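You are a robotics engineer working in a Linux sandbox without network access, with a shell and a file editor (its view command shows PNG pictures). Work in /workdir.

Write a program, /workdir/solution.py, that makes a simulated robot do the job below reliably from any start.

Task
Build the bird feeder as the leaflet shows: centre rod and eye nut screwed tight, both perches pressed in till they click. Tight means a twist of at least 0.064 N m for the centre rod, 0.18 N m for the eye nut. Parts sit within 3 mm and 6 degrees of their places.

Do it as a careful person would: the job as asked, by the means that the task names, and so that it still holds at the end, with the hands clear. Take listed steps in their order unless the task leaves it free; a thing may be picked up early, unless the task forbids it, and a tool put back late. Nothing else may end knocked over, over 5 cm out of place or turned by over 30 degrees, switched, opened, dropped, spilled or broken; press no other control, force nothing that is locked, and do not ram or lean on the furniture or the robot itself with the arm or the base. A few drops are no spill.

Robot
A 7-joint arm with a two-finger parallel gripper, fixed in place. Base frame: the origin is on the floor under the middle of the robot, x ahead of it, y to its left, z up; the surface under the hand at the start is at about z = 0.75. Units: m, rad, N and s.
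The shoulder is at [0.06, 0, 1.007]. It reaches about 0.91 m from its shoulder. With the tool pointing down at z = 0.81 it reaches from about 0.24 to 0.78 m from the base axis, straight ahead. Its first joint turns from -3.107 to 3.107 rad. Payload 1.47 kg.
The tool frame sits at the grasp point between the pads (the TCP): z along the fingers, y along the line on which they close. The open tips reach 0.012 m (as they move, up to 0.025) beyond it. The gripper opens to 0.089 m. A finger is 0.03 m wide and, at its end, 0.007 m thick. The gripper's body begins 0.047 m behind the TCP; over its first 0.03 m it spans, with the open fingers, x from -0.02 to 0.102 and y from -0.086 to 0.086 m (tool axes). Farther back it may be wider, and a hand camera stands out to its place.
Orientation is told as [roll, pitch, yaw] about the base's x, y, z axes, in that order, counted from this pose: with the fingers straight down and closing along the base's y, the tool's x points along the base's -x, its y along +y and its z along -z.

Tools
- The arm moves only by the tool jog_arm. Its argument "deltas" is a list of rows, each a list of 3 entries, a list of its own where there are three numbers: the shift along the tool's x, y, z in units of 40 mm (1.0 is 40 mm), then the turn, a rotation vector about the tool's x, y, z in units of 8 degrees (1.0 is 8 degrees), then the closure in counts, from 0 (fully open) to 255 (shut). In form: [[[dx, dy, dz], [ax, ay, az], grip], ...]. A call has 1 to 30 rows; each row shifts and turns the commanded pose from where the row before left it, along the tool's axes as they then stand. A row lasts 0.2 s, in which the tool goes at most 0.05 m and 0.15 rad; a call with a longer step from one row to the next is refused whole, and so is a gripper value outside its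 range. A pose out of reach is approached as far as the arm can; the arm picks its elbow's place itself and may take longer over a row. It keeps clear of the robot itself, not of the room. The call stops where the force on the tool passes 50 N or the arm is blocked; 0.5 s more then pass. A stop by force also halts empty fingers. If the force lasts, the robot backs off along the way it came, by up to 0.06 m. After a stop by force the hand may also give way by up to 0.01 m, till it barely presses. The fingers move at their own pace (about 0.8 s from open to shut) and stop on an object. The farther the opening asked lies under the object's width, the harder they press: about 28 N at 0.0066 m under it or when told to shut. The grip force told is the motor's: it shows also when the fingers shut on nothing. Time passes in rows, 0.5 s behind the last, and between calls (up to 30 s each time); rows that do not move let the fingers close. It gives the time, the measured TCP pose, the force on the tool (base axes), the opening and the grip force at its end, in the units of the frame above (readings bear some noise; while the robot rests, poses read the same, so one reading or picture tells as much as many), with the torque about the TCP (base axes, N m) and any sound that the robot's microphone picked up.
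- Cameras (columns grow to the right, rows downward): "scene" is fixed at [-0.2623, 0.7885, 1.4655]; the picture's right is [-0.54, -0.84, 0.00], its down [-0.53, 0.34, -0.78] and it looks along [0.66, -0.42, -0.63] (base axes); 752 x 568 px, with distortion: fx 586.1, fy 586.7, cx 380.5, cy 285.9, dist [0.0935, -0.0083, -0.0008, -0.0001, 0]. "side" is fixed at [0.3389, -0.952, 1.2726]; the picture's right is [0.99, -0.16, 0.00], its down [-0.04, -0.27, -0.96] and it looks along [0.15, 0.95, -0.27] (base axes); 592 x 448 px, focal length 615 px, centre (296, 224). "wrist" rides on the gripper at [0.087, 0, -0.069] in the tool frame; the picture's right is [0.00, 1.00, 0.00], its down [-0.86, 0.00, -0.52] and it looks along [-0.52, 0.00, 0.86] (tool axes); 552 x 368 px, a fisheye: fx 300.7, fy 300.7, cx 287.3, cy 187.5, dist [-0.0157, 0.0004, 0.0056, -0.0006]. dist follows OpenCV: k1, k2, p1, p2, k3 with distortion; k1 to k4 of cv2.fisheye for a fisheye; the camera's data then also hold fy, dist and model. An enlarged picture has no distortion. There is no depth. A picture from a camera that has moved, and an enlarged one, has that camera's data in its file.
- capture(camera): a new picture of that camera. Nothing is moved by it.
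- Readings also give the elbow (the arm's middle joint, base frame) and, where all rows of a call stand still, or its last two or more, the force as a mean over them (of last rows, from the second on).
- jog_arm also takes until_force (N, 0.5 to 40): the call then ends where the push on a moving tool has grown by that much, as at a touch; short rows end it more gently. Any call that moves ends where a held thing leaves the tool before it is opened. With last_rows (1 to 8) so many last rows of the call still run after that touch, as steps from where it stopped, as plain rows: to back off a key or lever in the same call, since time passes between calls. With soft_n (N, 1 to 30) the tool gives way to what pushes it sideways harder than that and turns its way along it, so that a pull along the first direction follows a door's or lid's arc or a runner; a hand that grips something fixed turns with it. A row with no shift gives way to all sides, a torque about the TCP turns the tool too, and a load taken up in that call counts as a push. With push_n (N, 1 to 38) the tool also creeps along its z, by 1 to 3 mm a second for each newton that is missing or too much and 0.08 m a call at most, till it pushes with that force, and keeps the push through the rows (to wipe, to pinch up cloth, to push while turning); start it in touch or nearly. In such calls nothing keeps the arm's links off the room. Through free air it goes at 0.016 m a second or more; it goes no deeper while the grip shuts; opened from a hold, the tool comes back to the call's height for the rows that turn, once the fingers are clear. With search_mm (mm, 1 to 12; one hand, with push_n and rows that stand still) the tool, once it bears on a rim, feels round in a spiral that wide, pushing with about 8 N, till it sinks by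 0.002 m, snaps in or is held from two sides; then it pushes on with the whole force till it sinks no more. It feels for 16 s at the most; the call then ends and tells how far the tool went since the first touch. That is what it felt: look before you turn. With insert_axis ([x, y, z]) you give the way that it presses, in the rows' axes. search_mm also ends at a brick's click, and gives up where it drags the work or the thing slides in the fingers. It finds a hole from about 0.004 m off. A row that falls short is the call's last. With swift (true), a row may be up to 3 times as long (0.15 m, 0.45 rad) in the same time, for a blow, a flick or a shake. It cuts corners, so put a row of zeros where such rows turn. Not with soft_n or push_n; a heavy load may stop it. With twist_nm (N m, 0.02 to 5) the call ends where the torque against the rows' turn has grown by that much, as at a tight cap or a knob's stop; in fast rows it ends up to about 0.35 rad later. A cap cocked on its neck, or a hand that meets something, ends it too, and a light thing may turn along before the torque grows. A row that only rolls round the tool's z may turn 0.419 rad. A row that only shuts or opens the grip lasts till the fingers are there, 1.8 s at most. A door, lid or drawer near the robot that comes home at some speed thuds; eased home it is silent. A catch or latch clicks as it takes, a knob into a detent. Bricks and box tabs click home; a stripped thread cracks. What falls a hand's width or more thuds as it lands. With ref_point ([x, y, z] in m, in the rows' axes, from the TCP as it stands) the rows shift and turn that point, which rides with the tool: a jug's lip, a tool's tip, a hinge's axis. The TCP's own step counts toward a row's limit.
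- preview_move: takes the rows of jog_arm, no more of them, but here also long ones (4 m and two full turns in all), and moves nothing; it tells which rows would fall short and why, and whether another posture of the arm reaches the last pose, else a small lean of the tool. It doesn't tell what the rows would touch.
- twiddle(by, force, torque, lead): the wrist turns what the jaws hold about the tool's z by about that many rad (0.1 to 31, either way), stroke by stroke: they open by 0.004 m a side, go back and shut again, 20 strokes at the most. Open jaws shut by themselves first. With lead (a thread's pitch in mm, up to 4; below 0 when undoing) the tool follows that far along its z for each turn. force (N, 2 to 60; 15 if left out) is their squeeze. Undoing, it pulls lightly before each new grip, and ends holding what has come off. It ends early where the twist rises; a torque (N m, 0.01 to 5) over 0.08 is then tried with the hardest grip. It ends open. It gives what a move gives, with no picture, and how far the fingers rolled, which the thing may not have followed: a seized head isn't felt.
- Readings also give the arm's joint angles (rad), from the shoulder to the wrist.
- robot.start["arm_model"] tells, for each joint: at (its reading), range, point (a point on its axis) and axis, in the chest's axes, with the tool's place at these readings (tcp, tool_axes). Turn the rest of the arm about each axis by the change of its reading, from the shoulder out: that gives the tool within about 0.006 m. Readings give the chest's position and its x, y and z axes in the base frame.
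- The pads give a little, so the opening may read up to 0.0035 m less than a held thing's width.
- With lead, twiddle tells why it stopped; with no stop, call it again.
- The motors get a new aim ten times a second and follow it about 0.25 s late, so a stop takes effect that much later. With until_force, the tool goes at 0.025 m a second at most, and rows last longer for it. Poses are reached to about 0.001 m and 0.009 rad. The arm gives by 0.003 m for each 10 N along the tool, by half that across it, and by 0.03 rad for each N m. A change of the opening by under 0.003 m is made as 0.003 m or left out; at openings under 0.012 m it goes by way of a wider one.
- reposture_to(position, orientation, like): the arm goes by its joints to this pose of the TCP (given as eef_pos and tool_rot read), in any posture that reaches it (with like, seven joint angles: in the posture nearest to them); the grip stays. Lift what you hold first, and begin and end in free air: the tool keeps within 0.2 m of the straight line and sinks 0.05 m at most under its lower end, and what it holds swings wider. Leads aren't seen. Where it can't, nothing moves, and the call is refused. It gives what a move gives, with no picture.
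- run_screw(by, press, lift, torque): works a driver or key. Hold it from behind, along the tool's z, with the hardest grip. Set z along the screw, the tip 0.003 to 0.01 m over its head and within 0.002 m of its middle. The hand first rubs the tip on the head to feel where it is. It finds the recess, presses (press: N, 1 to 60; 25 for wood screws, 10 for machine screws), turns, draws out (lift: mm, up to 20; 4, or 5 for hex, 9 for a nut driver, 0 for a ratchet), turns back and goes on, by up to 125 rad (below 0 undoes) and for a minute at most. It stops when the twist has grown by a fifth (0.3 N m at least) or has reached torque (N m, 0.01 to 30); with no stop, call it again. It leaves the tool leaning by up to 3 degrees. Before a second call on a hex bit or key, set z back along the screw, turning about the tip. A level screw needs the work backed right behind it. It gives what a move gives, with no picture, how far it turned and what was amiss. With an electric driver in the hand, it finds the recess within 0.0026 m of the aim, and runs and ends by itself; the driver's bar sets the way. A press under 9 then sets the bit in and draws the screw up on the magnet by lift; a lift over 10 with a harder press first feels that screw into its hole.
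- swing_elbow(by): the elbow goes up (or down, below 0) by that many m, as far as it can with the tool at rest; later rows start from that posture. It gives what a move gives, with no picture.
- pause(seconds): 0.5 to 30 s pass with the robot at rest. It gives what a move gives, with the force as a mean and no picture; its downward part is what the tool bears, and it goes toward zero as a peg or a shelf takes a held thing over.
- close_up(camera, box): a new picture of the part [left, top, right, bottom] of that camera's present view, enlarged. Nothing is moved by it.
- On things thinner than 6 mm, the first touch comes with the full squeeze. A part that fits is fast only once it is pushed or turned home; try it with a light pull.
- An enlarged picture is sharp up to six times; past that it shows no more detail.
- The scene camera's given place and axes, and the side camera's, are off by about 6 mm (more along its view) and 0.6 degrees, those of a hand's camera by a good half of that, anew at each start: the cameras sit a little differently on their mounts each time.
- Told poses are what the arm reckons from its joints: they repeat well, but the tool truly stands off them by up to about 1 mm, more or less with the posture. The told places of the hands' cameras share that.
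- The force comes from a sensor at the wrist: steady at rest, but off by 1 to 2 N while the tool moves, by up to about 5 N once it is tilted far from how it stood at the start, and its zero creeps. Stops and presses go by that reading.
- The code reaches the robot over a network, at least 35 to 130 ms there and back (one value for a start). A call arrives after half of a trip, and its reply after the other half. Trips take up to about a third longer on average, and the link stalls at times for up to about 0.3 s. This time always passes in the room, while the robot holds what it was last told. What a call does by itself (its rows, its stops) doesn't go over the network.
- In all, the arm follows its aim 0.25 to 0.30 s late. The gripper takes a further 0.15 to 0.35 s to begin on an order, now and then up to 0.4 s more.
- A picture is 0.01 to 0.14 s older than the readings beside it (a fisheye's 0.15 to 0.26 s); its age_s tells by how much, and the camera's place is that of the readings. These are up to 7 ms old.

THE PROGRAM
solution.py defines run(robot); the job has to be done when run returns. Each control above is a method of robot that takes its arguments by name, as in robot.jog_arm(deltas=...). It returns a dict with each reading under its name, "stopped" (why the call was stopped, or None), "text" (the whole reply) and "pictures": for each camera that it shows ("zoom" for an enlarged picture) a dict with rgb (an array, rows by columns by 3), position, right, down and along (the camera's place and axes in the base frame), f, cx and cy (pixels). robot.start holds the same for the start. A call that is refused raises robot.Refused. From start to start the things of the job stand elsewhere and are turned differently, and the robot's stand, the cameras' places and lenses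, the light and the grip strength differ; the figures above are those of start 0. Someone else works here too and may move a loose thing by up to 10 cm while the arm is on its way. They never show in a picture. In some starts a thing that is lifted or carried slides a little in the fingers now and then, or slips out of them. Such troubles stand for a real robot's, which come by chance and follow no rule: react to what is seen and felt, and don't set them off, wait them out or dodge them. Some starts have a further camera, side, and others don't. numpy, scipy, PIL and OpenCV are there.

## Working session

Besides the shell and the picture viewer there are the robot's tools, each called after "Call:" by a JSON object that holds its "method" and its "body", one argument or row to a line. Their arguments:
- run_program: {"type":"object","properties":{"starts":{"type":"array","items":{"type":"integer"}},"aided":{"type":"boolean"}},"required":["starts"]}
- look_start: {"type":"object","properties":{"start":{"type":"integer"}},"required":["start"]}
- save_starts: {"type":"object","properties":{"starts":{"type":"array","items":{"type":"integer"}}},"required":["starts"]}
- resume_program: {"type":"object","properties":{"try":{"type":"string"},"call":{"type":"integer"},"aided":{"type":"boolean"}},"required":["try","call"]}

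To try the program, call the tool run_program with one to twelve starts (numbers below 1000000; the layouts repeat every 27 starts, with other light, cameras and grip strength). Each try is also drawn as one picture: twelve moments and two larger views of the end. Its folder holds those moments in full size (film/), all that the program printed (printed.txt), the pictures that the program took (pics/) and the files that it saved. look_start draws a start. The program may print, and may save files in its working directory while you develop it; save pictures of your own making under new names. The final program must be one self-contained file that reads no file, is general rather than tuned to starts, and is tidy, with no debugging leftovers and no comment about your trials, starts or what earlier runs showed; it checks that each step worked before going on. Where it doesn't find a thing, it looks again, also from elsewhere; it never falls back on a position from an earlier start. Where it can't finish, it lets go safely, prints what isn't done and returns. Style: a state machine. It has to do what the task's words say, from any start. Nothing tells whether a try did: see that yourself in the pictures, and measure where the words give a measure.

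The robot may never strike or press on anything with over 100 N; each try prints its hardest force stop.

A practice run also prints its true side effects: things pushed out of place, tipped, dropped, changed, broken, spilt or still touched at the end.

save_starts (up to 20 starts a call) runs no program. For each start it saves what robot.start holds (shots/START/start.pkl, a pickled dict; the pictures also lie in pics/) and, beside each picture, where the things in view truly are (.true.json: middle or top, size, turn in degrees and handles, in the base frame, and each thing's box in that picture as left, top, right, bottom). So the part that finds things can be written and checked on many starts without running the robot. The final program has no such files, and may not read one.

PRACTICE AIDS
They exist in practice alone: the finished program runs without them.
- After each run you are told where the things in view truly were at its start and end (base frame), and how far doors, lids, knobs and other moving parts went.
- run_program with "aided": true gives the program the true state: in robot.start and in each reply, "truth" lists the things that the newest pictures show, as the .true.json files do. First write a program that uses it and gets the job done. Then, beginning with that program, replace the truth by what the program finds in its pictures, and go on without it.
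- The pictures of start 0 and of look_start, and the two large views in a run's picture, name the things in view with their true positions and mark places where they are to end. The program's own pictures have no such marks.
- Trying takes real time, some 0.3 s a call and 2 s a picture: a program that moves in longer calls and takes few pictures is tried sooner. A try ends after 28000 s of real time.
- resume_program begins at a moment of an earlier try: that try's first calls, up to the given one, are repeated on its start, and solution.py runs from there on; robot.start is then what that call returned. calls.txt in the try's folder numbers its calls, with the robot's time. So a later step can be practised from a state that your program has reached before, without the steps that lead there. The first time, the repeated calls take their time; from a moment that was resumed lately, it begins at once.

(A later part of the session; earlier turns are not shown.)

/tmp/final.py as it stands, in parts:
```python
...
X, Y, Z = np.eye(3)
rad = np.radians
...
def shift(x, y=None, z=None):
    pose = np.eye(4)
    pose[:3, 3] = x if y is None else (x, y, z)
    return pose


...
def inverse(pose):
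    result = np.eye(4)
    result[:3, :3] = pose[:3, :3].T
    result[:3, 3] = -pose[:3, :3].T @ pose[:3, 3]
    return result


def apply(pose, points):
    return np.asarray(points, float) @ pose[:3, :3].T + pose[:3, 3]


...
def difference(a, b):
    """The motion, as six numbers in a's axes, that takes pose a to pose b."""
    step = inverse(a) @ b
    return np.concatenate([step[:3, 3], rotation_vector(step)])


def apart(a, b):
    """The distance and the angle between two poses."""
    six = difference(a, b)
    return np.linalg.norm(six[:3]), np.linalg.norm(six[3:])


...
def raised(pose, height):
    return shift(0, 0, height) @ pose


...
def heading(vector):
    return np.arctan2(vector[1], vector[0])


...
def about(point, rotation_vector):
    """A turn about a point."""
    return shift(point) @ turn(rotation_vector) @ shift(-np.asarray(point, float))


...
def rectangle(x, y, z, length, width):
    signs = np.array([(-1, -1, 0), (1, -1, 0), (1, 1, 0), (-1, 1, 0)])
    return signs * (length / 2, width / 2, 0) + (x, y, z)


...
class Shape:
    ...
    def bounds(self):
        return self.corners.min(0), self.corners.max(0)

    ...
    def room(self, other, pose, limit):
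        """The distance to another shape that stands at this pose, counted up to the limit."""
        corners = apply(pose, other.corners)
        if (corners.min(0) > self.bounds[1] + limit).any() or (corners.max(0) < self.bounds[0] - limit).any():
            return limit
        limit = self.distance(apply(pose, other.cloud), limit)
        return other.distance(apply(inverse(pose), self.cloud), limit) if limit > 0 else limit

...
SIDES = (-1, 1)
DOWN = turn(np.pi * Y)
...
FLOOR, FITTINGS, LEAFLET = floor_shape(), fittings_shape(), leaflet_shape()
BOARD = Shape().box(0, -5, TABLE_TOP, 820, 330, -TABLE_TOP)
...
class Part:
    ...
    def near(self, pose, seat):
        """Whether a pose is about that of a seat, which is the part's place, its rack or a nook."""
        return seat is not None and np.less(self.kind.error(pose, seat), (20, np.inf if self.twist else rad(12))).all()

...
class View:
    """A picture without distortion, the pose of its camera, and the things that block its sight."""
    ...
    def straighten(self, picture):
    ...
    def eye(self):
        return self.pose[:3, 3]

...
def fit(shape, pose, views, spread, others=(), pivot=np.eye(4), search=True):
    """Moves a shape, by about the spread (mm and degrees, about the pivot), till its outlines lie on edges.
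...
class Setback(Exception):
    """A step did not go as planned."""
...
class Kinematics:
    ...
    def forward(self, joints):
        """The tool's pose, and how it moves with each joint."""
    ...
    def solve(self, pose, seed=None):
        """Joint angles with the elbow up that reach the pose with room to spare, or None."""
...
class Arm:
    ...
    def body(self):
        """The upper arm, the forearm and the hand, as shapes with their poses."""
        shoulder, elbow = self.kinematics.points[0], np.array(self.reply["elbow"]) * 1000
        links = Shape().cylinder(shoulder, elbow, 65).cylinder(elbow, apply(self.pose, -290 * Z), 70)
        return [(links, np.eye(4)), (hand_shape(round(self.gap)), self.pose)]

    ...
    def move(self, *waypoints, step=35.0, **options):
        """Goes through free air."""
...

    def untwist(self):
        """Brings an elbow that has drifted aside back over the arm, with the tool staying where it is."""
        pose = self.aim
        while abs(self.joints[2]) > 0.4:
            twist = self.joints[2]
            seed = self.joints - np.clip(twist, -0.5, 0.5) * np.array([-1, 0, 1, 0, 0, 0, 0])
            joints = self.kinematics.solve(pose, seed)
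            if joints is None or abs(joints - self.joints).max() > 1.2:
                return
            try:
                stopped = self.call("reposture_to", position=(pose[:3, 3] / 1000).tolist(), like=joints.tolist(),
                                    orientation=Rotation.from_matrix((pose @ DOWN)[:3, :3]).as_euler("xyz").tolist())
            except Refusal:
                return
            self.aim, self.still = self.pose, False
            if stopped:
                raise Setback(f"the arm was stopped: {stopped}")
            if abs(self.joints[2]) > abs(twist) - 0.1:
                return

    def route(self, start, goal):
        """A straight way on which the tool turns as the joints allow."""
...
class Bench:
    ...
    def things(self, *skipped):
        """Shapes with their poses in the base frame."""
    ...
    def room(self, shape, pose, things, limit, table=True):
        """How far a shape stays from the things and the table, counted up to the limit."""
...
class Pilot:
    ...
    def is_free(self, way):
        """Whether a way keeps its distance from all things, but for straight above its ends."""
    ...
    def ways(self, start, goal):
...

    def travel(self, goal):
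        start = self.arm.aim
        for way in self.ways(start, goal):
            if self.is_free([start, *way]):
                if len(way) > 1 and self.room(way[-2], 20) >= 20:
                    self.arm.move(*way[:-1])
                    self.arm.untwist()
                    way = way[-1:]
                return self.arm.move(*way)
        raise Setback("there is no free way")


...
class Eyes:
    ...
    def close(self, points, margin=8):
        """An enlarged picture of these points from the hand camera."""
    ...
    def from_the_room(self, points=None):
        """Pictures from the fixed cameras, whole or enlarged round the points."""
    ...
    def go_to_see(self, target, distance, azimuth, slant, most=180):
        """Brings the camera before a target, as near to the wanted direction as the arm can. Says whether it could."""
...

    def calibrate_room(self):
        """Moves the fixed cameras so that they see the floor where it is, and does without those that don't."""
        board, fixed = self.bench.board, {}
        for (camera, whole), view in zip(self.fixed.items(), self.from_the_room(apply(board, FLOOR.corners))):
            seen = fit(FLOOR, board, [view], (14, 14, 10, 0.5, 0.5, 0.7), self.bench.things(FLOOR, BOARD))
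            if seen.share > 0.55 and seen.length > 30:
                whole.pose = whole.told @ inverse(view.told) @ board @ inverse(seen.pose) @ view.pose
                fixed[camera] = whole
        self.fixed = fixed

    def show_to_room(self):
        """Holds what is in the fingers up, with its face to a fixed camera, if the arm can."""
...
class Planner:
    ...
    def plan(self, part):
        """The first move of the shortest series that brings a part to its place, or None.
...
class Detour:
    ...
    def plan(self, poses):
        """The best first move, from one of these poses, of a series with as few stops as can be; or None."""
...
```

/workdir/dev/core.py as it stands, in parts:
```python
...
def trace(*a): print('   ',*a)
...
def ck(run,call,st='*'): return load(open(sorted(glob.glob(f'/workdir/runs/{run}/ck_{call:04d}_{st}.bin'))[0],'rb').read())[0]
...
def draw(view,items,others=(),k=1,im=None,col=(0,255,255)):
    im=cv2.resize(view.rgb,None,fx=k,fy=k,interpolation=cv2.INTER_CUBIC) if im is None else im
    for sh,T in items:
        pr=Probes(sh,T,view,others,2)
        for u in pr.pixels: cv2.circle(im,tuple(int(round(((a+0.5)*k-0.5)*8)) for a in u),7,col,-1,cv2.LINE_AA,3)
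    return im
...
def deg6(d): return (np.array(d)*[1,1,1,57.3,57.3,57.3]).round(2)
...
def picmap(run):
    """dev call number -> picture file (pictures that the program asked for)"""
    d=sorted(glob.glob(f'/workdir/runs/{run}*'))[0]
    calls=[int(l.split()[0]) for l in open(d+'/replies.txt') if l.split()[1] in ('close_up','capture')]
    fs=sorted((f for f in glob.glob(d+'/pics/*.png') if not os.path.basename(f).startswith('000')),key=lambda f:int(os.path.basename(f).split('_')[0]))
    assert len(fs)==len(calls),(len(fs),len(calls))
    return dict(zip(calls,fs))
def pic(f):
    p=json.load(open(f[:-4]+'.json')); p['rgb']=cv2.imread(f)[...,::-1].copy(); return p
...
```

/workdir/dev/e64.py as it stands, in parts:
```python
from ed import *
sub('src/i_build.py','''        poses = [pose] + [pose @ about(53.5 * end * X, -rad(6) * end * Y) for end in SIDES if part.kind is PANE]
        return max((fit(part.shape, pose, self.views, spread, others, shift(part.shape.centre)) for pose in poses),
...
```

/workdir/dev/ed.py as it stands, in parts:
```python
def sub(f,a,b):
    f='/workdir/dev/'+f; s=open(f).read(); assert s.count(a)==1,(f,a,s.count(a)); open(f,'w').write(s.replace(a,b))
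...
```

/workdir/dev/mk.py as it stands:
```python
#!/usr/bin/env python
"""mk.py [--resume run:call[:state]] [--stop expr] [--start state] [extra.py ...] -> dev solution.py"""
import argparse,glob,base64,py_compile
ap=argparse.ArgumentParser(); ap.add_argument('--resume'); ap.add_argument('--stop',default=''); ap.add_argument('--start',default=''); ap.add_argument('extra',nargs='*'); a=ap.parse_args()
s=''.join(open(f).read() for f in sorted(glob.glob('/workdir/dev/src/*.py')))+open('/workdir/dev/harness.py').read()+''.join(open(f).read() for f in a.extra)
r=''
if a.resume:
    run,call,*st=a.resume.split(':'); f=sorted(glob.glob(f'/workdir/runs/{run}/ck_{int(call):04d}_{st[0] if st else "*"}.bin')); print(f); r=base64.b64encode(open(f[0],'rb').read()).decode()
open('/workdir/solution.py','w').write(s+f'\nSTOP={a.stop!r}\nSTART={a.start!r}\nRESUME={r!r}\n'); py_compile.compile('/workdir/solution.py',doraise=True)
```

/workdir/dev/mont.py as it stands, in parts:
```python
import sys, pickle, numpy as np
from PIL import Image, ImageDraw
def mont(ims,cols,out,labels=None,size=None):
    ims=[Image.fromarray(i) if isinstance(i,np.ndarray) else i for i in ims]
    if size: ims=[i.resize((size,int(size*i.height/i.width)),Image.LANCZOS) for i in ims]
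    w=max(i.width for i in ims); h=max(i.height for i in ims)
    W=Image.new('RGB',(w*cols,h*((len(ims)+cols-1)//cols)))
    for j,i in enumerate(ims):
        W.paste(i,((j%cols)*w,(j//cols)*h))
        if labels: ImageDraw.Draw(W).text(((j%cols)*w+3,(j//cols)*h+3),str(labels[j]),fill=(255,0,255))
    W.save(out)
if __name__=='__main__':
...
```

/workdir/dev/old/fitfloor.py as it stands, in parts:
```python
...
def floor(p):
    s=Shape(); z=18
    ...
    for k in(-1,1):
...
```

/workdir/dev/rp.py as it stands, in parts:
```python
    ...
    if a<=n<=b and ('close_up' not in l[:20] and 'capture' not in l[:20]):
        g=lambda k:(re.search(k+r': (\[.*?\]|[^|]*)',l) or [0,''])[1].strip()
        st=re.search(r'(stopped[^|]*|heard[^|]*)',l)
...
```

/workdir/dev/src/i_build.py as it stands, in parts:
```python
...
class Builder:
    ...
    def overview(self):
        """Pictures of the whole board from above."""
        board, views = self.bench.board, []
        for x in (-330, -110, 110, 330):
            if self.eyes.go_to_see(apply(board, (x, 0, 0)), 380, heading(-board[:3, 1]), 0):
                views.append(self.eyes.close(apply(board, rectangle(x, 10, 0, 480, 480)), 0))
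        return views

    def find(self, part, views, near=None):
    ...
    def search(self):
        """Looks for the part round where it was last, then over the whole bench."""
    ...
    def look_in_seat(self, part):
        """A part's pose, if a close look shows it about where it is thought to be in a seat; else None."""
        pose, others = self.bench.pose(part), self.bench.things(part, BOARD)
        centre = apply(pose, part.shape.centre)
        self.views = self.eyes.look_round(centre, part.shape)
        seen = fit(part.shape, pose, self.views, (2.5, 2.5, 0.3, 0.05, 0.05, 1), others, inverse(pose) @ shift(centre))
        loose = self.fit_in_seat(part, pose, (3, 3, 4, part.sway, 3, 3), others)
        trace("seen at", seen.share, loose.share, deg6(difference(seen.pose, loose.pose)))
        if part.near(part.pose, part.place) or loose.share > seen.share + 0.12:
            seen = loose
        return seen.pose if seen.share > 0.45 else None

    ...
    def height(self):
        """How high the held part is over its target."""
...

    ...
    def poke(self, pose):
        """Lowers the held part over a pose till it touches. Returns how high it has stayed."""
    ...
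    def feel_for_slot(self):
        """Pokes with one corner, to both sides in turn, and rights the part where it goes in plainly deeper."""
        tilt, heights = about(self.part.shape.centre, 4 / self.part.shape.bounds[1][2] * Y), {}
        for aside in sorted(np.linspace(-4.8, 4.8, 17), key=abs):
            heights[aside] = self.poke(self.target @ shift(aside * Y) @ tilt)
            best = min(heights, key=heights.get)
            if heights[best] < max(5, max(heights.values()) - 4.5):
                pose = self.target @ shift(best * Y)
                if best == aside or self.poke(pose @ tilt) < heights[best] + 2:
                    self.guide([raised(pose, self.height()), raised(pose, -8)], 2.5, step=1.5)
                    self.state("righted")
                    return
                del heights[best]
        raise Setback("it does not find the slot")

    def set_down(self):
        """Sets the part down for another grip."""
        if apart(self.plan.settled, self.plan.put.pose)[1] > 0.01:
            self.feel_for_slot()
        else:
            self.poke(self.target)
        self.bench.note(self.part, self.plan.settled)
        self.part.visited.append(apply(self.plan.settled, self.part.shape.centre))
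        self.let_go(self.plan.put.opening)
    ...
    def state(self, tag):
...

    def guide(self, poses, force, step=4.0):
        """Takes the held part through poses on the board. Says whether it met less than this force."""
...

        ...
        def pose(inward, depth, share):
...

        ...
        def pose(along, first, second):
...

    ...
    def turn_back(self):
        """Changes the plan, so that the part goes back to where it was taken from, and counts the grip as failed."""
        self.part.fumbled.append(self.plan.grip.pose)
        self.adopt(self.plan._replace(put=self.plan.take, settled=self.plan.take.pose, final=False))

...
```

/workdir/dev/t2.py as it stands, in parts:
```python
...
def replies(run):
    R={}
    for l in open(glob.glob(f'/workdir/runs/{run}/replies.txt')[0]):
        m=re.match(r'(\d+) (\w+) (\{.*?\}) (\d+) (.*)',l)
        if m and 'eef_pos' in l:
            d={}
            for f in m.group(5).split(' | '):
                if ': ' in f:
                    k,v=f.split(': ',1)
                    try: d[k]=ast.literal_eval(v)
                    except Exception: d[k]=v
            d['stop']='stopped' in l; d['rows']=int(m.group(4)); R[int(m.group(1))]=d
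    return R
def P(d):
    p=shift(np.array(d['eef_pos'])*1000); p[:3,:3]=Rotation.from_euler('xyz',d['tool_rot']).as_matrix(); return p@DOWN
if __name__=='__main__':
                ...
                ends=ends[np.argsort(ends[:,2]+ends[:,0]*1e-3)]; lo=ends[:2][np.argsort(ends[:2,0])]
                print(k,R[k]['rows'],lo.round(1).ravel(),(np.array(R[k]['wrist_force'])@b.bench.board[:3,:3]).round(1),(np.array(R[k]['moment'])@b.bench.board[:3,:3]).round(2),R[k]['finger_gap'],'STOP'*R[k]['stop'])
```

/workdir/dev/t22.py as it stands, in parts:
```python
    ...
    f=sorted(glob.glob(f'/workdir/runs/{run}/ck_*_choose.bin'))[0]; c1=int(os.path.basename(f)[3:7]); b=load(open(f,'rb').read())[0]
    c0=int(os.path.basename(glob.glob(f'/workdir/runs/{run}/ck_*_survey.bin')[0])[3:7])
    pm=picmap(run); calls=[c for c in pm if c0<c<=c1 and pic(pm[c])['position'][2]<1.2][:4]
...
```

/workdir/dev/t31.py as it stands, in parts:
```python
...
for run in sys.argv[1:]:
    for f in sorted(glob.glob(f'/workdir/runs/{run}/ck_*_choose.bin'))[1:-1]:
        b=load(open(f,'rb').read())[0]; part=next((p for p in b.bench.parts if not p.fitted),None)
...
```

```bash
cd /workdir/runs; awk '/locate first trough/{f=1} /locate second trough/{f=0} f' 042_start5411/trace.txt | grep -v "^    poke" | cut -c1-170 | head -150 | tail -120; awk '/locate first trough/{f=1} /locate second trough/{f=0} f' 042_start5411/trace.txt | awk '/poke/{printf "%s ",$2} /set_down/{printf "\n%s ",$1}'
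```

```text
    [502] t=807 search first trough board
    find first trough board [605.68  63.2  781.93] 1303.96 1.32 0.89
    [512] t=824 locate first trough board
    close [(963, 1.3, 0.67), (910, 1.25, 0.65), (796, 1.11, 0.65)]
    moved [ 0.3   0.42  0.11 -3.72 -0.03 -0.11] 
    [521] t=845 take first trough board
    plan 13.17 False True 28 [22.   2.4 14. ] [-0.71 -0.71  0.  ] 0.00 [ 0.    1.   -0.07] [ 1.    0.03 -0.  ]
    hover 0.92 [-0.47 -0.63 -0.78 -0.02  0.07 -0.  ]
    gap 27.90 [ 0.79  0.86 -2.05] [-0.34  1.   -0.48 -0.07  0.23  0.02] None
    [529] t=868 lift first trough board
    in hand 0.70 0.70 273.98 [ 0.    0.   -0.29 -0.21 -0.34 -0.34 -0.37 -0.37] [-0.    0.   -0.    0.    0.12  0.  ] 
    [534] t=871 carry first trough board
    [538] t=883 line_up first trough board
    in hand 0.68 0.68 283.94 [ 0.   -0.09 -0.16 -0.21 -0.39 -0.38 -0.29 -0.26] [ 0.    0.   -0.    0.    0.15  0.  ] 
    [542] t=884 set_down first trough board
    SETBACK it does not find the slot
    [580] t=960 recover first trough board
    [581] t=961 measure first trough board
    in hand 0.65 0.70 274.93 [ 0.06 -0.12 -0.13 -0.12 -0.34 -0.4  -0.33 -0.23] [ 0.04  0.   -0.45  0.    0.81  0.  ] 
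    NOTE mended False [286.   -92.84  65.96]
    [585] t=963 carry first trough board
    [587] t=966 line_up first trough board
    in hand 0.63 0.63 285.93 [ 0.   -0.07 -0.14 -0.14 -0.33 -0.34 -0.25 -0.2 ] [0.   0.   0.   0.   0.04 0.  ] 
    [591] t=967 set_down first trough board
    SETBACK it does not find the slot
    [628] t=1043 recover first trough board
    [629] t=1044 measure first trough board
    in hand 0.62 0.62 276.94 [-0.03 -0.03 -0.09 -0.14 -0.35 -0.39 -0.31 -0.19] [-0.    0.    0.    0.    0.19  0.  ] 
    NOTE mended False [286.   -92.84  65.96]
    [633] t=1046 carry first trough board
    [635] t=1049 line_up first trough board
    in hand 0.66 0.66 284.98 [-0.   -0.09 -0.13 -0.18 -0.37 -0.39 -0.33 -0.26] [-0.   0.  -0.   0.   1.1  0. ] 
    [639] t=1050 set_down first trough board
    SETBACK it does not find the slot
    [676] t=1127 recover first trough board
    [678] t=1129 carry first trough board
    [681] t=1139 line_up first trough board
    in hand 0.63 0.71 272.98 [ 0.09  0.09 -0.22 -0.18 -0.23 -0.2  -0.33 -0.28] [-1.4   0.   -0.45 -0.    2.02  0.  ] 
    [685] t=1140 set_down first trough board
    [689] t=1149 locate first trough board
    close [(990, 1.28, 0.7), (946, 1.22, 0.7), (828, 1.12, 0.67)]
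    moved [  -0.02    0.24   27.91    0.   -179.71   -0.06] 
    [699] t=1170 take first trough board
    plan 13.12 False True 28 [22.   2.4 14. ] [-0.71 -0.71  0.  ] 0.00 [ 0.    1.   -0.08] [ 1.    0.03 -0.  ]
    hover 0.49 [-2.18 -0.49  0.03  0.02  0.09  0.  ]
    gap 27.90 [ 0.62  0.64 -2.45] [ 0.06  0.27 -0.05  0.19  0.04  0.2 ] None
    [706] t=1188 lift first trough board
    in hand 0.58 0.58 228.00 [ 0.01 -0.12 -0.23 -0.22 -0.25 -0.17 -0.25 -0.24] [ 0.   -0.    0.   -0.   -0.15  0.  ] 
    [711] t=1191 carry first trough board
    [715] t=1206 line_up first trough board
    in hand 0.58 0.58 223.00 [ 0.    0.01 -0.07 -0.24 -0.32 -0.29 -0.29 -0.14] [-0.    0.    0.   -0.    0.02 -0.  ] 
    [719] t=1207 set_down first trough board
    SETBACK it does not find the slot
    [755] t=1281 recover first trough board
    [757] t=1283 measure first trough board
    in hand 0.56 0.56 219.00 [-0.   -0.   -0.06 -0.15 -0.32 -0.32 -0.26 -0.11] [ 0.   0.   0.  -0.   0.1  0. ] 
    NOTE mended False [286.   -92.84  65.96]
    [761] t=1285 carry first trough board
    [763] t=1288 line_up first trough board
    in hand 0.60 0.60 223.00 [ 0.   -0.05 -0.07 -0.28 -0.28 -0.33 -0.3  -0.15] [-0.  0.  0. -0.  0.  0.] 
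    [767] t=1289 set_down first trough board
    SETBACK it does not find the slot
    [804] t=1365 recover first trough board
    [805] t=1367 measure first trough board
    in hand 0.62 0.62 224.00 [ 0.02 -0.02 -0.12 -0.21 -0.32 -0.37 -0.34 -0.15] [ 0.    0.    0.   -0.   -0.27 -0.  ] 
    NOTE mended False [286.   -92.84  65.96]
    [809] t=1368 carry first trough board
    [811] t=1371 line_up first trough board
    in hand 0.62 0.62 238.00 [ 0.01 -0.04 -0.1  -0.32 -0.33 -0.36 -0.32 -0.13] [ 0.    0.    0.   -0.   -0.38  0.  ] 
    [815] t=1372 set_down first trough board
    SETBACK it does not find the slot
    [851] t=1448 recover first trough board
    [853] t=1450 carry first trough board
    [856] t=1459 line_up first trough board
    in hand 0.59 0.59 230.00 [-0.   -0.   -0.18 -0.27 -0.23 -0.18 -0.26 -0.25] [ 0.   -0.   -0.    0.   -1.12 -0.  ] 
    [860] t=1460 set_down first trough board
    [864] t=1470 locate first trough board
    close [(1054, 1.31, 0.73), (1009, 1.25, 0.73), (831, 1.11, 0.67)]
    moved [   0.25   -0.24   27.68   -0.01 -179.99    0.48] 
    [874] t=1489 take first trough board
    plan 13.57 False True 28 [ 0  0 14] [0.5  0.87 0.  ] 0.00 [ 0.   -1.    0.07] [-1.   -0.03 -0.  ]
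    hover 0.93 [-0.06  1.12 -0.7  -0.03  0.03 -0.01]
    gap 27.90 [0.32 0.61 0.58] [-0.36 -0.03 -0.76 -0.18  0.01 -0.04] None
    [881] t=1507 lift first trough board
    in hand 0.71 0.71 204.65 [-0.   -0.   -0.28 -0.   -0.   -0.   -0.   -0.  ] [-0.  0.  0. -0.  0. -0.] 
    [886] t=1510 carry first trough board
    [889] t=1519 line_up first trough board
    in hand 0.65 0.65 266.65 [-0.01 -0.09 -0.15 -0.01 -0.01 -0.01 -0.01 -0.01] [ 0.  -0.  -0.   0.  -0.2 -0. ] 
    [893] t=1520 set_down first trough board
    righted 1.83 [-0.69  1.76  1.79 -0.25 -0.15  0.05] [ 1.7  0.9 -1.7] 27.90 stopped in row 7: th
    [902] t=1539 locate first trough board
    seen at 0.37 0.47 [ 0.45 -0.73  0.13 -0.73  0.5   1.52]
    SETBACK it is not where it was
    [909] t=1550 recover first trough board
    [911] t=1554 search first trough board
    find first trough board [539.59  36.18 834.19] 445.34 0.58 0.69
    [925] t=1576 locate first trough board
    close [(431, 0.57, 0.68), (371, 0.55, 0.61), (269, 0.46, 0.53)]
    moved [  1.6    0.85  -1.17   0.09  -4.07 179.95] 
    [934] t=1598 take first trough board
    plan 5.76 True False 6 [68.  0. 18.] [-0.5   0.   -0.87] 0.00 [ 0.99 -0.13 -0.  ] [ 0. -0.  1.]
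    hover 0.90 [ 0.68 -0.79  0.07 -0.06  0.11  1.14]
    gap 6.00 [-0.17 -0.82 -0.68] [ 0.57 -0.12  0.51 -0.39 -0.08 -0.35] None
    [941] t=1617 lift first trough board
    in hand 0.55 0.60 254.00 [0.06 0.06 0.01] [-6.1  -0.    3.24  0.    0.09  0.  ] 
    [946] t=1620 carry first trough board
    [950] t=1632 line_up first trough board
    floor 0.93 165.84 [-0.33 -0.31 -0.31  0.02 -0.02  0.02]
    in hand 0.75 0.78 58.00 [ 0.04 -0.07 -0.18] [-2.75 -0.    1.58  0.    0.19  0.  ] 
    [955] t=1633 measure first trough board
    in hand 0.65 0.67 290.78 [ 0.01  0.04 -0.21] [-3.34 -0.    2.52  0.    0.2   0.  ] 
    [961] t=1641 carry first trough board
    [964] t=1648 line_up first trough board
    floor 0.95 157.18 [-0.11 -0.08 -0.19  0.02 -0.01 -0.05]
    in hand 0.81 0.78 61.00 [ 0.02  0.29 -0.23] [11.1   0.    7.03 -0.   -4.39 -0.  ] 
    [969] t=1650 measure first trough board
    in hand 0.68 0.68 302.80 [ 0.01 -0.1  -0.27] [ 0.   -0.   -0.    0.    0.13  0.  ] 
    [975] t=1657 carry first trough board
    [978] t=1665 line_up first trough board
    floor 0.97 145.12 [0.43 0.25 0.03 0.01 0.02 0.12]

[467] 9.69 9.79 9.69 9.79 9.79 9.49 9.77 9.87 9.77 9.37 9.67 9.55 9.45 9.35 9.50 
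[542] 7.40 7.42 7.28 9.58 9.37 9.50 9.30 9.40 9.50 9.40 9.30 9.20 9.60 9.40 9.50 9.52 9.53 
[591] 9.18 8.98 8.98 9.26 9.16 9.46 9.26 9.26 6.76 9.48 9.11 9.08 9.28 9.18 9.19 9.05 9.25 
[639] 9.03 8.93 9.13 9.24 9.07 9.37 8.97 8.94 9.03 6.54 9.14 6.34 9.03 9.14 9.04 9.04 9.24 
[685] -0.11 
[719] 9.42 9.74 7.39 9.64 9.54 9.67 7.59 9.47 9.47 9.47 9.47 9.72 9.52 9.52 9.71 9.62 9.42 
[767] 7.06 7.26 9.45 7.26 6.97 9.64 9.13 9.23 9.33 9.33 9.23 9.33 9.33 9.23 9.33 9.31 9.11 
[815] 7.02 7.02 9.12 6.92 9.22 6.72 9.09 9.30 9.19 9.30 9.40 9.41 9.01 9.22 9.32 9.12 9.22 
[860] 0.09 
[893] 8.82 8.72 2.92 
```

```bash
cd /workdir/dev; cat > t3.py <<'EOF'
from core import *
# A: room calibration
for run,call in (('045_start5416',52),):
    b=ck(run,call,'choose'); pm=picmap(run)
    b0=ck(run,31,'survey')
    calls=[c for c in pm if 31<c<=52]
    for c in calls:
        p=pic(pm[c])
        if abs(p['position'][0]+0.26)<0.1 and 'zoom' in pm[c]:
            v=View(p); board=b.bench.board; others=b0.bench.things(FLOOR,BOARD)
            print(c,pm[c])
            for d in [(0,0,0)]+[tuple(10*s*a) for a in (X,Y,Z) for s in SIDES]:
                t=time.time(); s=fit(FLOOR,board@shift(d),[v],(14,14,10,.5,.5,.7),others); print(d,round(s.share,2),round(s.length),deg6(difference(board,s.pose)),round(time.time()-t,2))
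# B
b=ck('045_start5416',287,'take'); part=b.part; pose=b.bench.board@part.rack; others=b.bench.things(part,BOARD)
centre=apply(pose,part.shape.centre)
s=fit(part.shape,pose,b.views,(2.5,2.5,.3,.05,.05,1),others,inverse(pose)@shift(centre)); print('still',s.share,s.length,deg6(difference(pose,s.pose)))
ims=[draw(v,[(part.shape,s.pose)],others) for v in b.views]
for p in [pose]+[pose@about(53.5*e*X,-rad(6)*e*Y) for e in SIDES]:
    s=fit(part.shape,p,b.views,(3,3,4,3,3,3),others,shift(part.shape.centre)); print(s.share,s.length,deg6(difference(pose,s.pose)))
ims+=[draw(v,[(part.shape,b.bench.pose(part))],others) for v in b.views]
cv2.imwrite('/tmp/v.png',np.hstack([cv2.resize(i,(int(i.shape[1]*420/i.shape[0]),420)) for i in ims])[...,::-1])
# C
b=ck('045_start5417',676,'take'); k=b.arm.kinematics
for j in ([-1.461,-0.846,1.936,1.73,0.695,0.853,0.422],[-1.522,-1.847,1.059,1.676,1.759,1.726,0.164],[-3.061,-1.309,1.566,1.321,1.625,2.353,0.084]):
    j=np.array(j); P=k.forward(j)[0]; n=k.solve(P); print('nominal',n)
    for q in np.linspace(j,n,7):
        T=k.forward(q)[0]; print('  ',(T-P)[:3,3],np.degrees(apart(P,T)[1]).round(),b.pilot.room(T,30))
EOF
python3 t3.py; grep -h " room " ../runs/0[2-4]*/trace.txt | awk '{print int($3*20)/20}' | sort | uniq -c
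```

```text
still 0.543948659916404 261.0 [ 0.62 -1.59 -0.06 -0.   -0.   -0.59]
0.8070733603948762 245.0 [  1.47  -2.28 -18.51   3.21  -0.02   0.05]
0.7806063714988078 242.0 [  2.7   -1.75 -18.47   3.71   3.17  -0.74]
0.8099811746975136 244.0 [  1.51  -5.55 -20.47   0.47  -3.45   0.83]
nominal [ 0.73  0.42  0.    1.75 -0.4   0.75  1.1 ]
   [0. 0. 0.] 0.0 30
   [-37.69  40.07 183.07] 16.0 30
   [-60.05  20.75 298.12] 25.0 30
   [-42.26 -12.98 320.67] 28.0 30
   [ -6.76 -22.95 254.93] 25.0 30
   [ 10.41  -9.93 132.12] 15.0 30
   [-0.01 -0.   -0.  ] 0.0 30
nominal [ 0.74  0.42  0.    1.76 -0.41  0.75  1.11]
   [0. 0. 0.] 0.0 30
   [-126.59   68.64  246.3 ] 20.0 30
   [-198.33   -7.22  418.67] 35.0 30
   [-154.76 -115.09  463.61] 41.0 30
   [ -49.83 -148.58  378.82] 38.0 30
   [ 19.32 -91.24 206.17] 24.0 30
   [-0.01 -0.   -0.  ] 0.0 30
nominal [-0.65  0.66  0.    1.4   0.58  1.61  0.41]
   [0. 0. 0.] 0.0 30
   [ 30.86 101.58 198.56] 24.0 30
   [-24.68 147.75 366.2 ] 40.0 30
   [-90.2   97.62 442.61] 45.0 30
   [-88.86   3.52 391.55] 40.0 30
   [-30.3  -39.22 224.31] 24.0 30
   [-0.06  0.04 -0.05] 0.0 30
      6 0
      1 0.3
      3 0.4
      1 0.55
      3 0.6
      4 0.65
      1 0.85
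     28 0.9
    127 0.95
```

```bash
cd /workdir/dev; grep " room " ../runs/0[2-4]*/trace.txt | awk '$4<0.9' | cut -c1-140; cat > t3.py <<'EOF'
from core import *
import subprocess,re
runs=sorted({l.split('/')[2] for l in subprocess.getoutput("grep ' room ' ../runs/0[2-4]*/trace.txt | awk '$4<0.9'").splitlines()})
for run in runs:
    try:
        f=sorted(glob.glob(f'/workdir/runs/{run}/ck_*_choose.bin'))[0]; call=int(f.split('ck_')[1][:4])
        b=ck(run,call,'choose'); pm=picmap(run)
        f0=sorted(glob.glob(f'/workdir/runs/{run}/ck_*_survey.bin'))[-1]; c0=int(f0.split('ck_')[1][:4]); b0=ck(run,c0,'survey')
    except Exception as e: print(run,'skip',repr(e)[:60]); continue
    for name,whole in b0.eyes.fixed.items():
        cs=[c for c in pm if c0<c<=call and 'zoom' in pm[c] and np.linalg.norm(np.array(pic(pm[c])['position'])*1000-whole.eye)<30]
        if not cs: continue
        c=cs[0]; p=pic(pm[c]); board=b.bench.board; b0.bench.board=board; others=b0.bench.things(FLOOR,BOARD)
        line=[l for l in open(f'/workdir/runs/{run}/replies.txt') if int(l.split()[0])<=c and 'eef_pos' in l][-1]
        g=lambda k:eval(re.search(k+r': (\[.*?\]|[^|]*)',line)[1])
        b0.arm.reply={k:g(k) for k in('eef_pos','tool_rot','elbow','finger_gap')}
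        v=View(p,np.eye(4),b0.arm.body()); out=[]
        t=time.time()
        for d in [0*X]+[10*s*a for a in (v.pose[:3,0],v.pose[:3,1]) for s in SIDES]:
            s=fit(FLOOR,shift(d)@board,[v],(14,14,10,.5,.5,.7),others); out.append((round(float(s.share),2),round(s.length)))
        print(run,name,out,round(time.time()-t,1))
EOF
python3 t3.py
```

```text
../runs/024_start16/trace.txt:    room scene 0.00 0.00 [0. 0. 0. 0. 0. 0.]
../runs/024_start23/trace.txt:    room scene 0.41 446.90 [ 12.    -3.28 -12.7    0.21  -0.2    0.41]
../runs/024_start25/trace.txt:    room scene 0.60 487.92 [ 7.7  13.74  4.09 -0.13 -0.5  -0.01]
../runs/026_start23/trace.txt:    room scene 0.42 518.80 [ 3.81 14.84  3.55  0.57 -0.18  0.3 ]
../runs/026_start25/trace.txt:    room scene 0.60 488.88 [ 9.42 13.13  2.75 -0.17 -0.63 -0.15]
../runs/027_start23/trace.txt:    room scene 0.42 524.14 [ 3.64 14.83  3.53  0.57 -0.12  0.23]
../runs/027_start25/trace.txt:    room scene 0.60 488.89 [ 8.88 12.95  2.9  -0.15 -0.54 -0.05]
../runs/029_start1084/trace.txt:    room scene 0.00 0.00 [0. 0. 0. 0. 0. 0.]
../runs/030_start1094/trace.txt:    room scene 0.00 0.00 [0. 0. 0. 0. 0. 0.]
../runs/030_start1098/trace.txt:    room side 0.86 258.26 [ 7.27  6.6   8.1  -0.17 -0.42  0.48]
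../runs/030_start1104/trace.txt:    room scene 0.55 65.00 [-6.68  4.17  9.2  -0.12 -0.19 -0.2 ]
../runs/032_start2709/trace.txt:    room scene 0.00 0.00 [0. 0. 0. 0. 0. 0.]
../runs/033_start2722/trace.txt:    room scene 0.68 503.01 [13.68 -6.13 -1.69  0.    0.07 -0.1 ]
../runs/034_start2718/trace.txt:    room scene 0.65 346.54 [-7.44  8.25  4.71  0.95 -0.35 -0.34]
../runs/034_start2720/trace.txt:    room scene 0.32 524.97 [ 8.47 -2.63  1.26 -0.33 -0.02  0.62]
../runs/034_start2722/trace.txt:    room scene 0.68 503.01 [13.65 -6.13 -1.65 -0.02  0.09 -0.04]
../runs/042_start5405/trace.txt:    room scene 0.00 0.00 [0. 0. 0. 0. 0. 0.]
../runs/045_start5416/trace.txt:    room scene 0.65 516.83 [ 4.65  3.28 11.42  0.39 -0.1  -0.34]
../runs/045_start5422/trace.txt:    room scene 0.00 0.00 [ 7.71 -8.53 -3.56  0.25  0.16  0.16]
024_start16 scene [(0.0, 0), (0.0, 0), (0.0, 0), (0.0, 0), (0.0, 0)] 0.0
024_start16 side [(0.97, 358), (0.97, 358), (0.97, 358), (0.97, 358), (0.97, 358)] 0.2
024_start23 scene [(0.41, 447), (0.65, 534), (0.34, 522), (0.97, 539), (0.44, 443)] 0.2
024_start23 side [(0.91, 342), (0.91, 342), (0.64, 320), (0.91, 342), (0.91, 342)] 0.2
024_start25 scene [(0.6, 488), (0.97, 488), (0.45, 495), (0.97, 488), (0.32, 489)] 0.2
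024_start25 side [(0.95, 338), (0.95, 338), (0.95, 338), (0.95, 338), (0.95, 338)] 0.2
026_start23 scene [(0.42, 519), (0.65, 531), (0.39, 532), (0.97, 538), (0.41, 441)] 0.2
026_start23 side [(0.91, 341), (0.91, 341), (0.91, 341), (0.91, 341), (0.91, 341)] 0.2
026_start25 scene [(0.6, 489), (0.97, 487), (0.46, 481), (0.97, 487), (0.35, 472)] 0.2
026_start25 side [(0.94, 340), (0.94, 340), (0.94, 340), (0.94, 340), (0.94, 340)] 0.2
027_start23 scene [(0.42, 524), (0.65, 536), (0.34, 517), (0.97, 541), (0.42, 445)] 0.2
027_start23 side [(0.91, 342), (0.91, 342), (0.91, 342), (0.91, 342), (0.91, 342)] 0.2
027_start25 scene [(0.6, 489), (0.97, 487), (0.46, 481), (0.97, 487), (0.33, 477)] 0.2
027_start25 side [(0.94, 337), (0.94, 337), (0.94, 337), (0.94, 337), (0.94, 337)] 0.2
029_start1084 scene [(0.0, 0), (0.0, 0), (0.0, 0), (0.0, 0), (0.0, 0)] 0.0
029_start1084 side [(0.97, 367), (0.97, 367), (0.97, 367), (0.97, 367), (0.97, 367)] 0.2
030_start1094 scene [(0.0, 0), (0.0, 0), (0.0, 0), (0.0, 0), (0.0, 0)] 0.0
030_start1094 side [(0.97, 368), (0.97, 368), (0.97, 368), (0.97, 368), (0.49, 351)] 0.2
030_start1098 scene [(0.98, 536), (0.98, 536), (0.98, 536), (0.98, 536), (0.98, 536)] 0.2
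030_start1098 side [(0.86, 258), (0.86, 258), (0.56, 267), (0.86, 258), (0.49, 214)] 0.2
030_start1104 scene [(0.55, 65), (0.74, 50), (0.92, 66), (0.91, 66), (0.4, 81)] 0.1
030_start1104 side [(0.96, 378), (0.96, 378), (0.96, 378), (0.96, 378), (0.96, 378)] 0.2
032_start2709 scene [(0.0, 0), (0.0, 0), (0.0, 0), (0.0, 0), (0.0, 0)] 0.0
032_start2709 side [(0.96, 346), (0.96, 346), (0.96, 346), (0.62, 350), (0.96, 346)] 0.2
033_start2722 scene [(0.68, 503), (0.58, 503), (0.97, 502), (0.97, 502), (0.58, 503)] 0.2
033_start2722 side [(0.96, 335), (0.96, 335), (0.96, 335), (0.96, 335), (0.96, 335)] 0.2
034_start2718 scene [(0.65, 347), (0.64, 367), (0.65, 347), (0.97, 338), (0.53, 375)] 0.2
034_start2718 side [(0.97, 314), (0.97, 314), (0.97, 314), (0.6, 324), (0.97, 314)] 0.2
034_start2720 scene [(0.32, 525), (0.97, 441), (0.32, 526), (0.32, 528), (0.97, 441)] 0.2
034_start2720 side [(0.97, 365), (0.97, 365), (0.97, 365), (0.97, 365), (0.97, 365)] 0.2
034_start2722 scene [(0.68, 503), (0.58, 508), (0.97, 503), (0.97, 503), (0.58, 504)] 0.2
034_start2722 side [(0.96, 335), (0.96, 335), (0.96, 335), (0.96, 335), (0.96, 335)] 0.2
042_start5405 scene [(0.0, 0), (0.0, 0), (0.0, 0), (0.0, 0), (0.0, 0)] 0.0
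042_start5405 side [(0.93, 330), (0.93, 330), (0.93, 330), (0.93, 330), (0.93, 330)] 0.2
045_start5416 scene [(0.65, 517), (0.63, 523), (0.69, 515), (0.98, 522), (0.39, 519)] 0.2
045_start5416 side [(0.97, 355), (0.97, 355), (0.97, 355), (0.97, 355), (0.97, 354)] 0.2
045_start5422 scene [(0.0, 0), (0.0, 0), (0.0, 0), (0.0, 0), (0.0, 0)] 0.0
045_start5422 side [(0.98, 373), (0.98, 373), (0.98, 373), (0.98, 373), (0.53, 369)] 0.2
```

View /tmp/v.png

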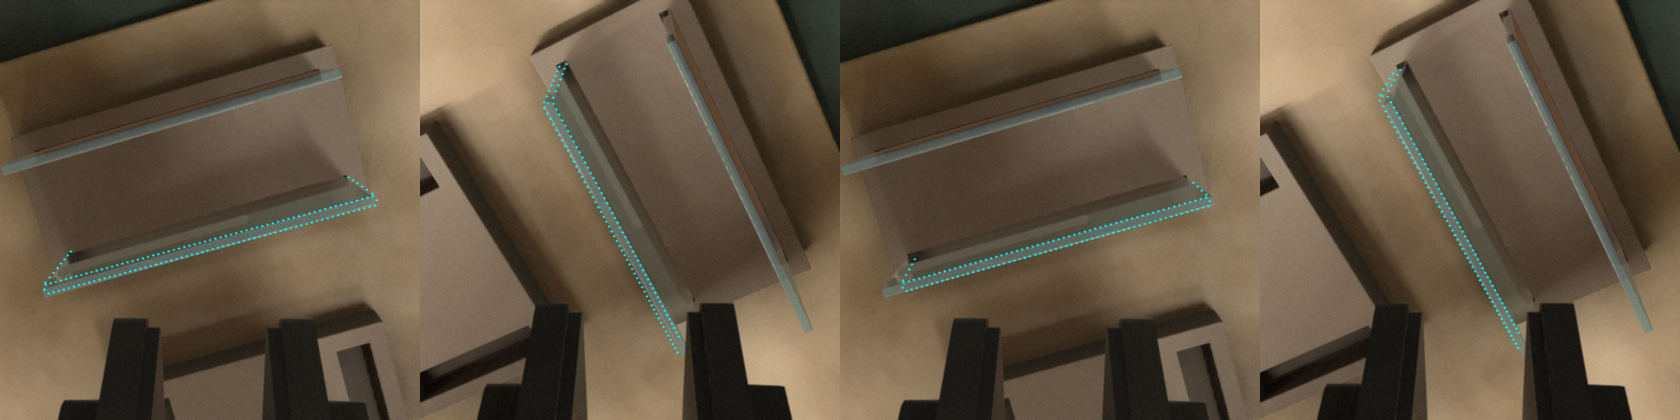

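```bash
cd /workdir/dev; for f in ../runs/0[2-4]*/trace.txt; do n=$(grep -c " room " $f); [ $n = 1 ] && echo $f; done; ls ../shots/*/pics/*side.png | wc -l; ls -d ../shots/* | wc -l
cat > e1.py <<'EOF'
from ed import *
# A
sub('src/g_eyes.py', '''    def calibrate_room(self):
        """Moves the fixed cameras so that they see the floor where it is, and does without those that don't."""
        board, fixed = self.bench.board, {}
        for (camera, whole), view in zip(self.fixed.items(), self.from_the_room(apply(board, FLOOR.corners))):
            seen = fit(FLOOR, board, [view], (14, 14, 10, 0.5, 0.5, 0.7), self.bench.things(FLOOR, BOARD))
            trace("room", camera, seen.share, seen.length, deg6(difference(board, seen.pose)))
            if seen.share > 0.55 and seen.length > 30:
                whole.pose = whole.told @ inverse(view.told) @ board @ inverse(seen.pose) @ view.pose
                fixed[camera] = whole
        self.fixed = fixed
''', '''    def go_over(self, x):
        """Brings the camera high over the board, so far along it. Says whether it could."""
        board = self.bench.board
        return self.go_to_see(apply(board, x * X), 380, heading(-board[:3, 1]), 0)

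    def set_right(self, whole, view):
        """Moves a fixed camera so that its picture shows the floor where it is. Says whether it shows it plainly."""
        board, others = self.bench.board, self.bench.things(FLOOR, BOARD)
        starts = [shift(view.pose[:3, :2] @ aside) @ board for aside in itertools.product((0, -10, 10), repeat=2)]
        seen = max((fit(FLOOR, start, [view], (14, 14, 10, 0.5, 0.5, 0.7), others) for start in starts), key=support)
        trace("room", whole.eye, seen.share, seen.length, deg6(difference(board, seen.pose)))
        plain = seen.share > 0.8 and seen.length > 100
        if plain:
            whole.pose = whole.told @ inverse(view.told) @ board @ inverse(seen.pose) @ view.pose
        return plain

    def calibrate_room(self):
        """Sets the fixed cameras right, with the arm out of their way, and does without those that see no floor."""
        unsure = set(self.fixed)
        for end in (None, -330, 330):
            if unsure and (end is None or self.go_over(end)):
                views = self.from_the_room(apply(self.bench.board, FLOOR.corners))
                unsure = {camera for (camera, whole), view in zip(self.fixed.items(), views)
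                          if camera in unsure and not self.set_right(whole, view)}
        self.fixed = {camera: whole for camera, whole in self.fixed.items() if camera not in unsure}
''')
sub('src/i_build.py', '''        board, views = self.bench.board, []
        for x in (-330, -110, 110, 330):
            if self.eyes.go_to_see(apply(board, (x, 0, 0)), 380, heading(-board[:3, 1]), 0):
                views.append(self.eyes.close(apply(board, rectangle(x, 10, 0, 480, 480)), 0))
        return views
''', '''        return [self.eyes.close(apply(self.bench.board, rectangle(x, 10, 0, 480, 480)), 0)
                for x in (-330, -110, 110, 330) if self.eyes.go_over(x)]
''')
# B
sub('src/i_build.py', '''        if part.near(part.pose, part.place) or loose.share > seen.share + 0.12:
            seen = loose
''', '''        buried = apply(loose.pose, part.shape.corners)[:, 2].min() < self.bench.level - 2
        if part.near(part.pose, part.place) or loose.share > seen.share + 0.12 and not buried:
            seen = loose
''')
# C
sub('src/d_arm.py', '''    def untwist(self):
        """Brings an elbow that has drifted aside back over the arm, with the tool staying where it is."""
        pose = self.aim
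        while abs(self.joints[2]) > 0.4:
            twist = self.joints[2]
            seed = self.joints - np.clip(twist, -0.5, 0.5) * np.array([-1, 0, 1, 0, 0, 0, 0])
            joints = self.kinematics.solve(pose, seed)
            if joints is None or abs(joints - self.joints).max() > 1.2:
                return
            try:
                stopped = self.call("reposture_to", position=(pose[:3, 3] / 1000).tolist(), like=joints.tolist(),
                                    orientation=Rotation.from_matrix((pose @ DOWN)[:3, :3]).as_euler("xyz").tolist())
            except Refusal:
                return
            self.aim, self.still = self.pose, False
            if stopped:
                raise Setback(f"the arm was stopped: {stopped}")
            if abs(self.joints[2]) > abs(twist) - 0.1:
                return
''', '''    def reposture(self, joints):
        """Goes by the joints to these angles. Says whether the robot would."""
        pose = self.kinematics.forward(joints)[0]
        try:
            stopped = self.call("reposture_to", position=(pose[:3, 3] / 1000).tolist(), like=joints.tolist(),
                                orientation=Rotation.from_matrix((pose @ DOWN)[:3, :3]).as_euler("xyz").tolist())
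        except Refusal as refusal:
            trace("NOTE refused", refusal)
            return False
        self.aim, self.still = self.pose, False
        if stopped:
            raise Setback(f"the arm was stopped: {stopped}")
        return True

    def untwist(self):
        """Brings an elbow that has drifted aside back over the arm, with the tool staying where it is."""
        pose = self.aim
        while abs(self.joints[2]) > 0.4:
            twist = self.joints[2]
            seed = self.joints - np.clip(twist, -0.5, 0.5) * np.array([-1, 0, 1, 0, 0, 0, 0])
            joints = self.kinematics.solve(pose, seed)
            if joints is None or abs(joints - self.joints).max() > 1.2 or joints[1] < min(self.joints[1], 0) - 0.1:
                return
            if not self.reposture(joints) or abs(self.joints[2]) > abs(twist) - 0.1:
                return
''')
sub('src/f_world.py', '''    def travel(self, goal):
        start = self.arm.aim
        for way in self.ways(start, goal):
            if self.is_free([start, *way]):
                if len(way) > 1 and self.room(way[-2], 20) >= 20:
                    self.arm.move(*way[:-1])
                    self.arm.untwist()
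                    way = way[-1:]
''', '''    def straighten(self):
        """Untwists the arm; where its shoulder has turned over, by way of a pose with the upper arm upright."""
        arm, pose = self.arm, self.arm.aim
        arm.untwist()
        plain = arm.kinematics.solve(pose) if abs(arm.joints[2]) > 0.9 else None
        if plain is not None:
            upright = np.array([plain[0], 0.15, 0, 1.55, 0, 1.44, plain[6]])
            there = [arm.kinematics.forward(joints)[0] for joints in np.linspace(arm.joints, upright, 10)]
            trace("NOTE turned over", arm.joints, upright)
            if self.is_free(there + arm.route(there[-1], pose)) and arm.reposture(upright):
                trace("upright", arm.joints)
                arm.move(*arm.route(arm.aim, pose))
                trace("back", arm.joints)

    def travel(self, goal):
        start = self.arm.aim
        for way in self.ways(start, goal):
            if self.is_free([start, *way]):
                if len(way) > 1 and self.room(way[-2], 20) >= 20:
                    self.arm.move(*way[:-1])
                    self.straighten()
                    way = way[-1:]
''')
# E
sub('src/i_build.py', '''        """Pokes with one corner, to both sides in turn, and rights the part where it goes in plainly deeper."""
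        tilt, heights = about(self.part.shape.centre, 4 / self.part.shape.bounds[1][2] * Y), {}
        for aside in sorted(np.linspace(-4.8, 4.8, 17), key=abs):
            heights[aside] = self.poke(self.target @ shift(aside * Y) @ tilt)
            best = min(heights, key=heights.get)
            if heights[best] < max(5, max(heights.values()) - 4.5):
                pose = self.target @ shift(best * Y)
                if best == aside or self.poke(pose @ tilt) < heights[best] + 2:
                    self.guide([raised(pose, self.height()), raised(pose, -8)], 2.5, step=1.5)
                    self.state("righted")
                    return
                del heights[best]
        raise Setback("it does not find the slot")
''', '''        """Pokes with one corner, to both sides in turn, and rights the part where it goes in plainly deeper.

        Where the corner sinks only a little, the part is also tried turned about it.
        """
        shape, heights = self.part.shape, {}
        tilt = about(shape.centre, 4 / shape.bounds[1][2] * Y)
        for aside in sorted(np.linspace(-4.8, 4.8, 17), key=abs):
            heights[aside] = self.poke(self.target @ shift(aside * Y) @ tilt)
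            best = min(heights, key=heights.get)
            deep = max(5, max(heights.values()) - 4.5)
            if heights[best] < max(5, max(heights.values()) - 1.7):
                straight = self.target @ shift(best * Y)
                corner = min(apply(straight @ tilt, shape.corners), key=Z.dot)
                for twist in rad([0, 3, -3, 6, -6]):
                    pose = about(corner, twist * Z) @ straight
                    if (heights[best] if best == aside and twist == 0 else self.poke(pose @ tilt)) < deep:
                        self.guide([raised(pose, self.height()), raised(pose, -8)], 2.5, step=1.5)
                        self.state(f"righted {twist}")
                        return
                del heights[best]
        raise Setback("it does not find the slot")
''')
# F
sub('src/i_build.py', '''        """Changes the plan, so that the part goes back to where it was taken from, and counts the grip as failed."""
        self.part.fumbled.append(self.plan.grip.pose)
''', '''        """Changes the plan, so that the part goes back to where it was taken from, and counts the move as failed."""
        self.part.fumbled.append(self.plan.grip.pose)
        self.part.visited.append(apply(self.plan.settled, self.part.shape.centre))
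''')
EOF
python3 e1.py; ./strip.py /tmp/final.py; awk 'length>120' /tmp/final.py; ls ../runs/045_start5417/ck_066* ../runs/042_start5411/ck_054* ../runs/042_start5411/ck_0719*
```

```text
39
39
leftover 491         likeness = max(np.trace(place[:3, :3].T @ pose[:3, :3] @ twin[:3, :3]) for twin in self.twins)
undefined set()
2737 lines
../runs/042_start5411/ck_0542_set_down.bin
../runs/042_start5411/ck_0719_set_down.bin
../runs/045_start5417/ck_0661_check.bin
../runs/045_start5417/ck_0667_choose.bin
../runs/045_start5417/ck_0667_locate.bin
```

```bash
cd /workdir/dev && ./mk.py --resume 045_start5417:667:locate --stop 'name=="screw"'
```

```text
['/workdir/runs/045_start5417/ck_0667_locate.bin']
```

Call:
{"method": "resume_program", "body": {
  "try": "045_start5417",
  "call": 667
}}

```text
start 5417: the program ran to its end; ended at 1145 s after 65 calls; force stops 0; side effects: bf eye is still touched; picture: runs/046_start5417/film.png
truly, at the start (base frame, m): seed wedge middle [0.319, 0.337, 0.78], turned 103.0 degrees; gable wall middle [0.45, 0.325, 0.82], turned -90.0 degrees; clear pane middle [0.543, 0.285, 0.796], turned -90.0 degrees; trough board middle [0.325, -0.31, 0.78], turned -90.0 degrees; seed cup middle [0.296, -0.2, 0.778], turned -40.0 degrees; gable wall middle [0.45, 0.245, 0.82], turned 90.0 degrees; clear pane middle [0.583, 0.285, 0.796], turned -90.0 degrees; trough board middle [0.365, -0.31, 0.78], turned -90.0 degrees; seed cup middle [0.604, 0.045, 0.778], turned 40.0 degrees; feeder roof middle [0.597, -0.333, 0.79], turned -171.0 degrees; centre rod middle [0.355, 0.165, 0.835], turned -90.0 degrees; perch middle [0.415, -0.32, 0.775], turned -90.0 degrees; perch middle [0.451, -0.32, 0.775], turned -90.0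 degrees; eye nut middle [0.568, 0.384, 0.769], turned 12.0 degrees; feeder floor middle [0.46, -0.01, 0.778], turned -90.0 degrees; feeder project board middle [0.455, -0.01, 0.764], turned -90.0 degrees
truly, at the end (base frame, m): seed wedge middle [0.459, -0.009, 0.786], turned 90.0 degrees; gable wall middle [0.46, 0.047, 0.822], turned -90.0 degrees; clear pane middle [0.494, -0.01, 0.824], turned -90.0 degrees; trough board middle [0.4, -0.009, 0.782], turned -90.0 degrees; seed cup middle [0.459, 0.085, 0.784], turned -135.0 degrees; gable wall middle [0.46, -0.065, 0.822], turned 90.0 degrees; clear pane middle [0.426, -0.01, 0.824], turned -90.0 degrees; trough board middle [0.518, -0.009, 0.782], turned -90.0 degrees; seed cup middle [0.46, -0.102, 0.784], turned 43.0 degrees; feeder roof middle [0.46, -0.01, 0.873], turned -90.0 degrees; centre rod middle [0.459, -0.009, 0.842], turned -91.0 degrees; perch middle [0.375, -0.009, 0.793], turned -90.0 degrees; perch middle [0.543, -0.009, 0.793], turned -90.0 degrees; eye nut middle [0.459, -0.009, 0.931], turned -90.0 degrees; feeder floor middle [0.459, -0.009, 0.778], turned -90.0 degrees; feeder project board middle [0.455, -0.01, 0.764], turned -90.0 degrees
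```

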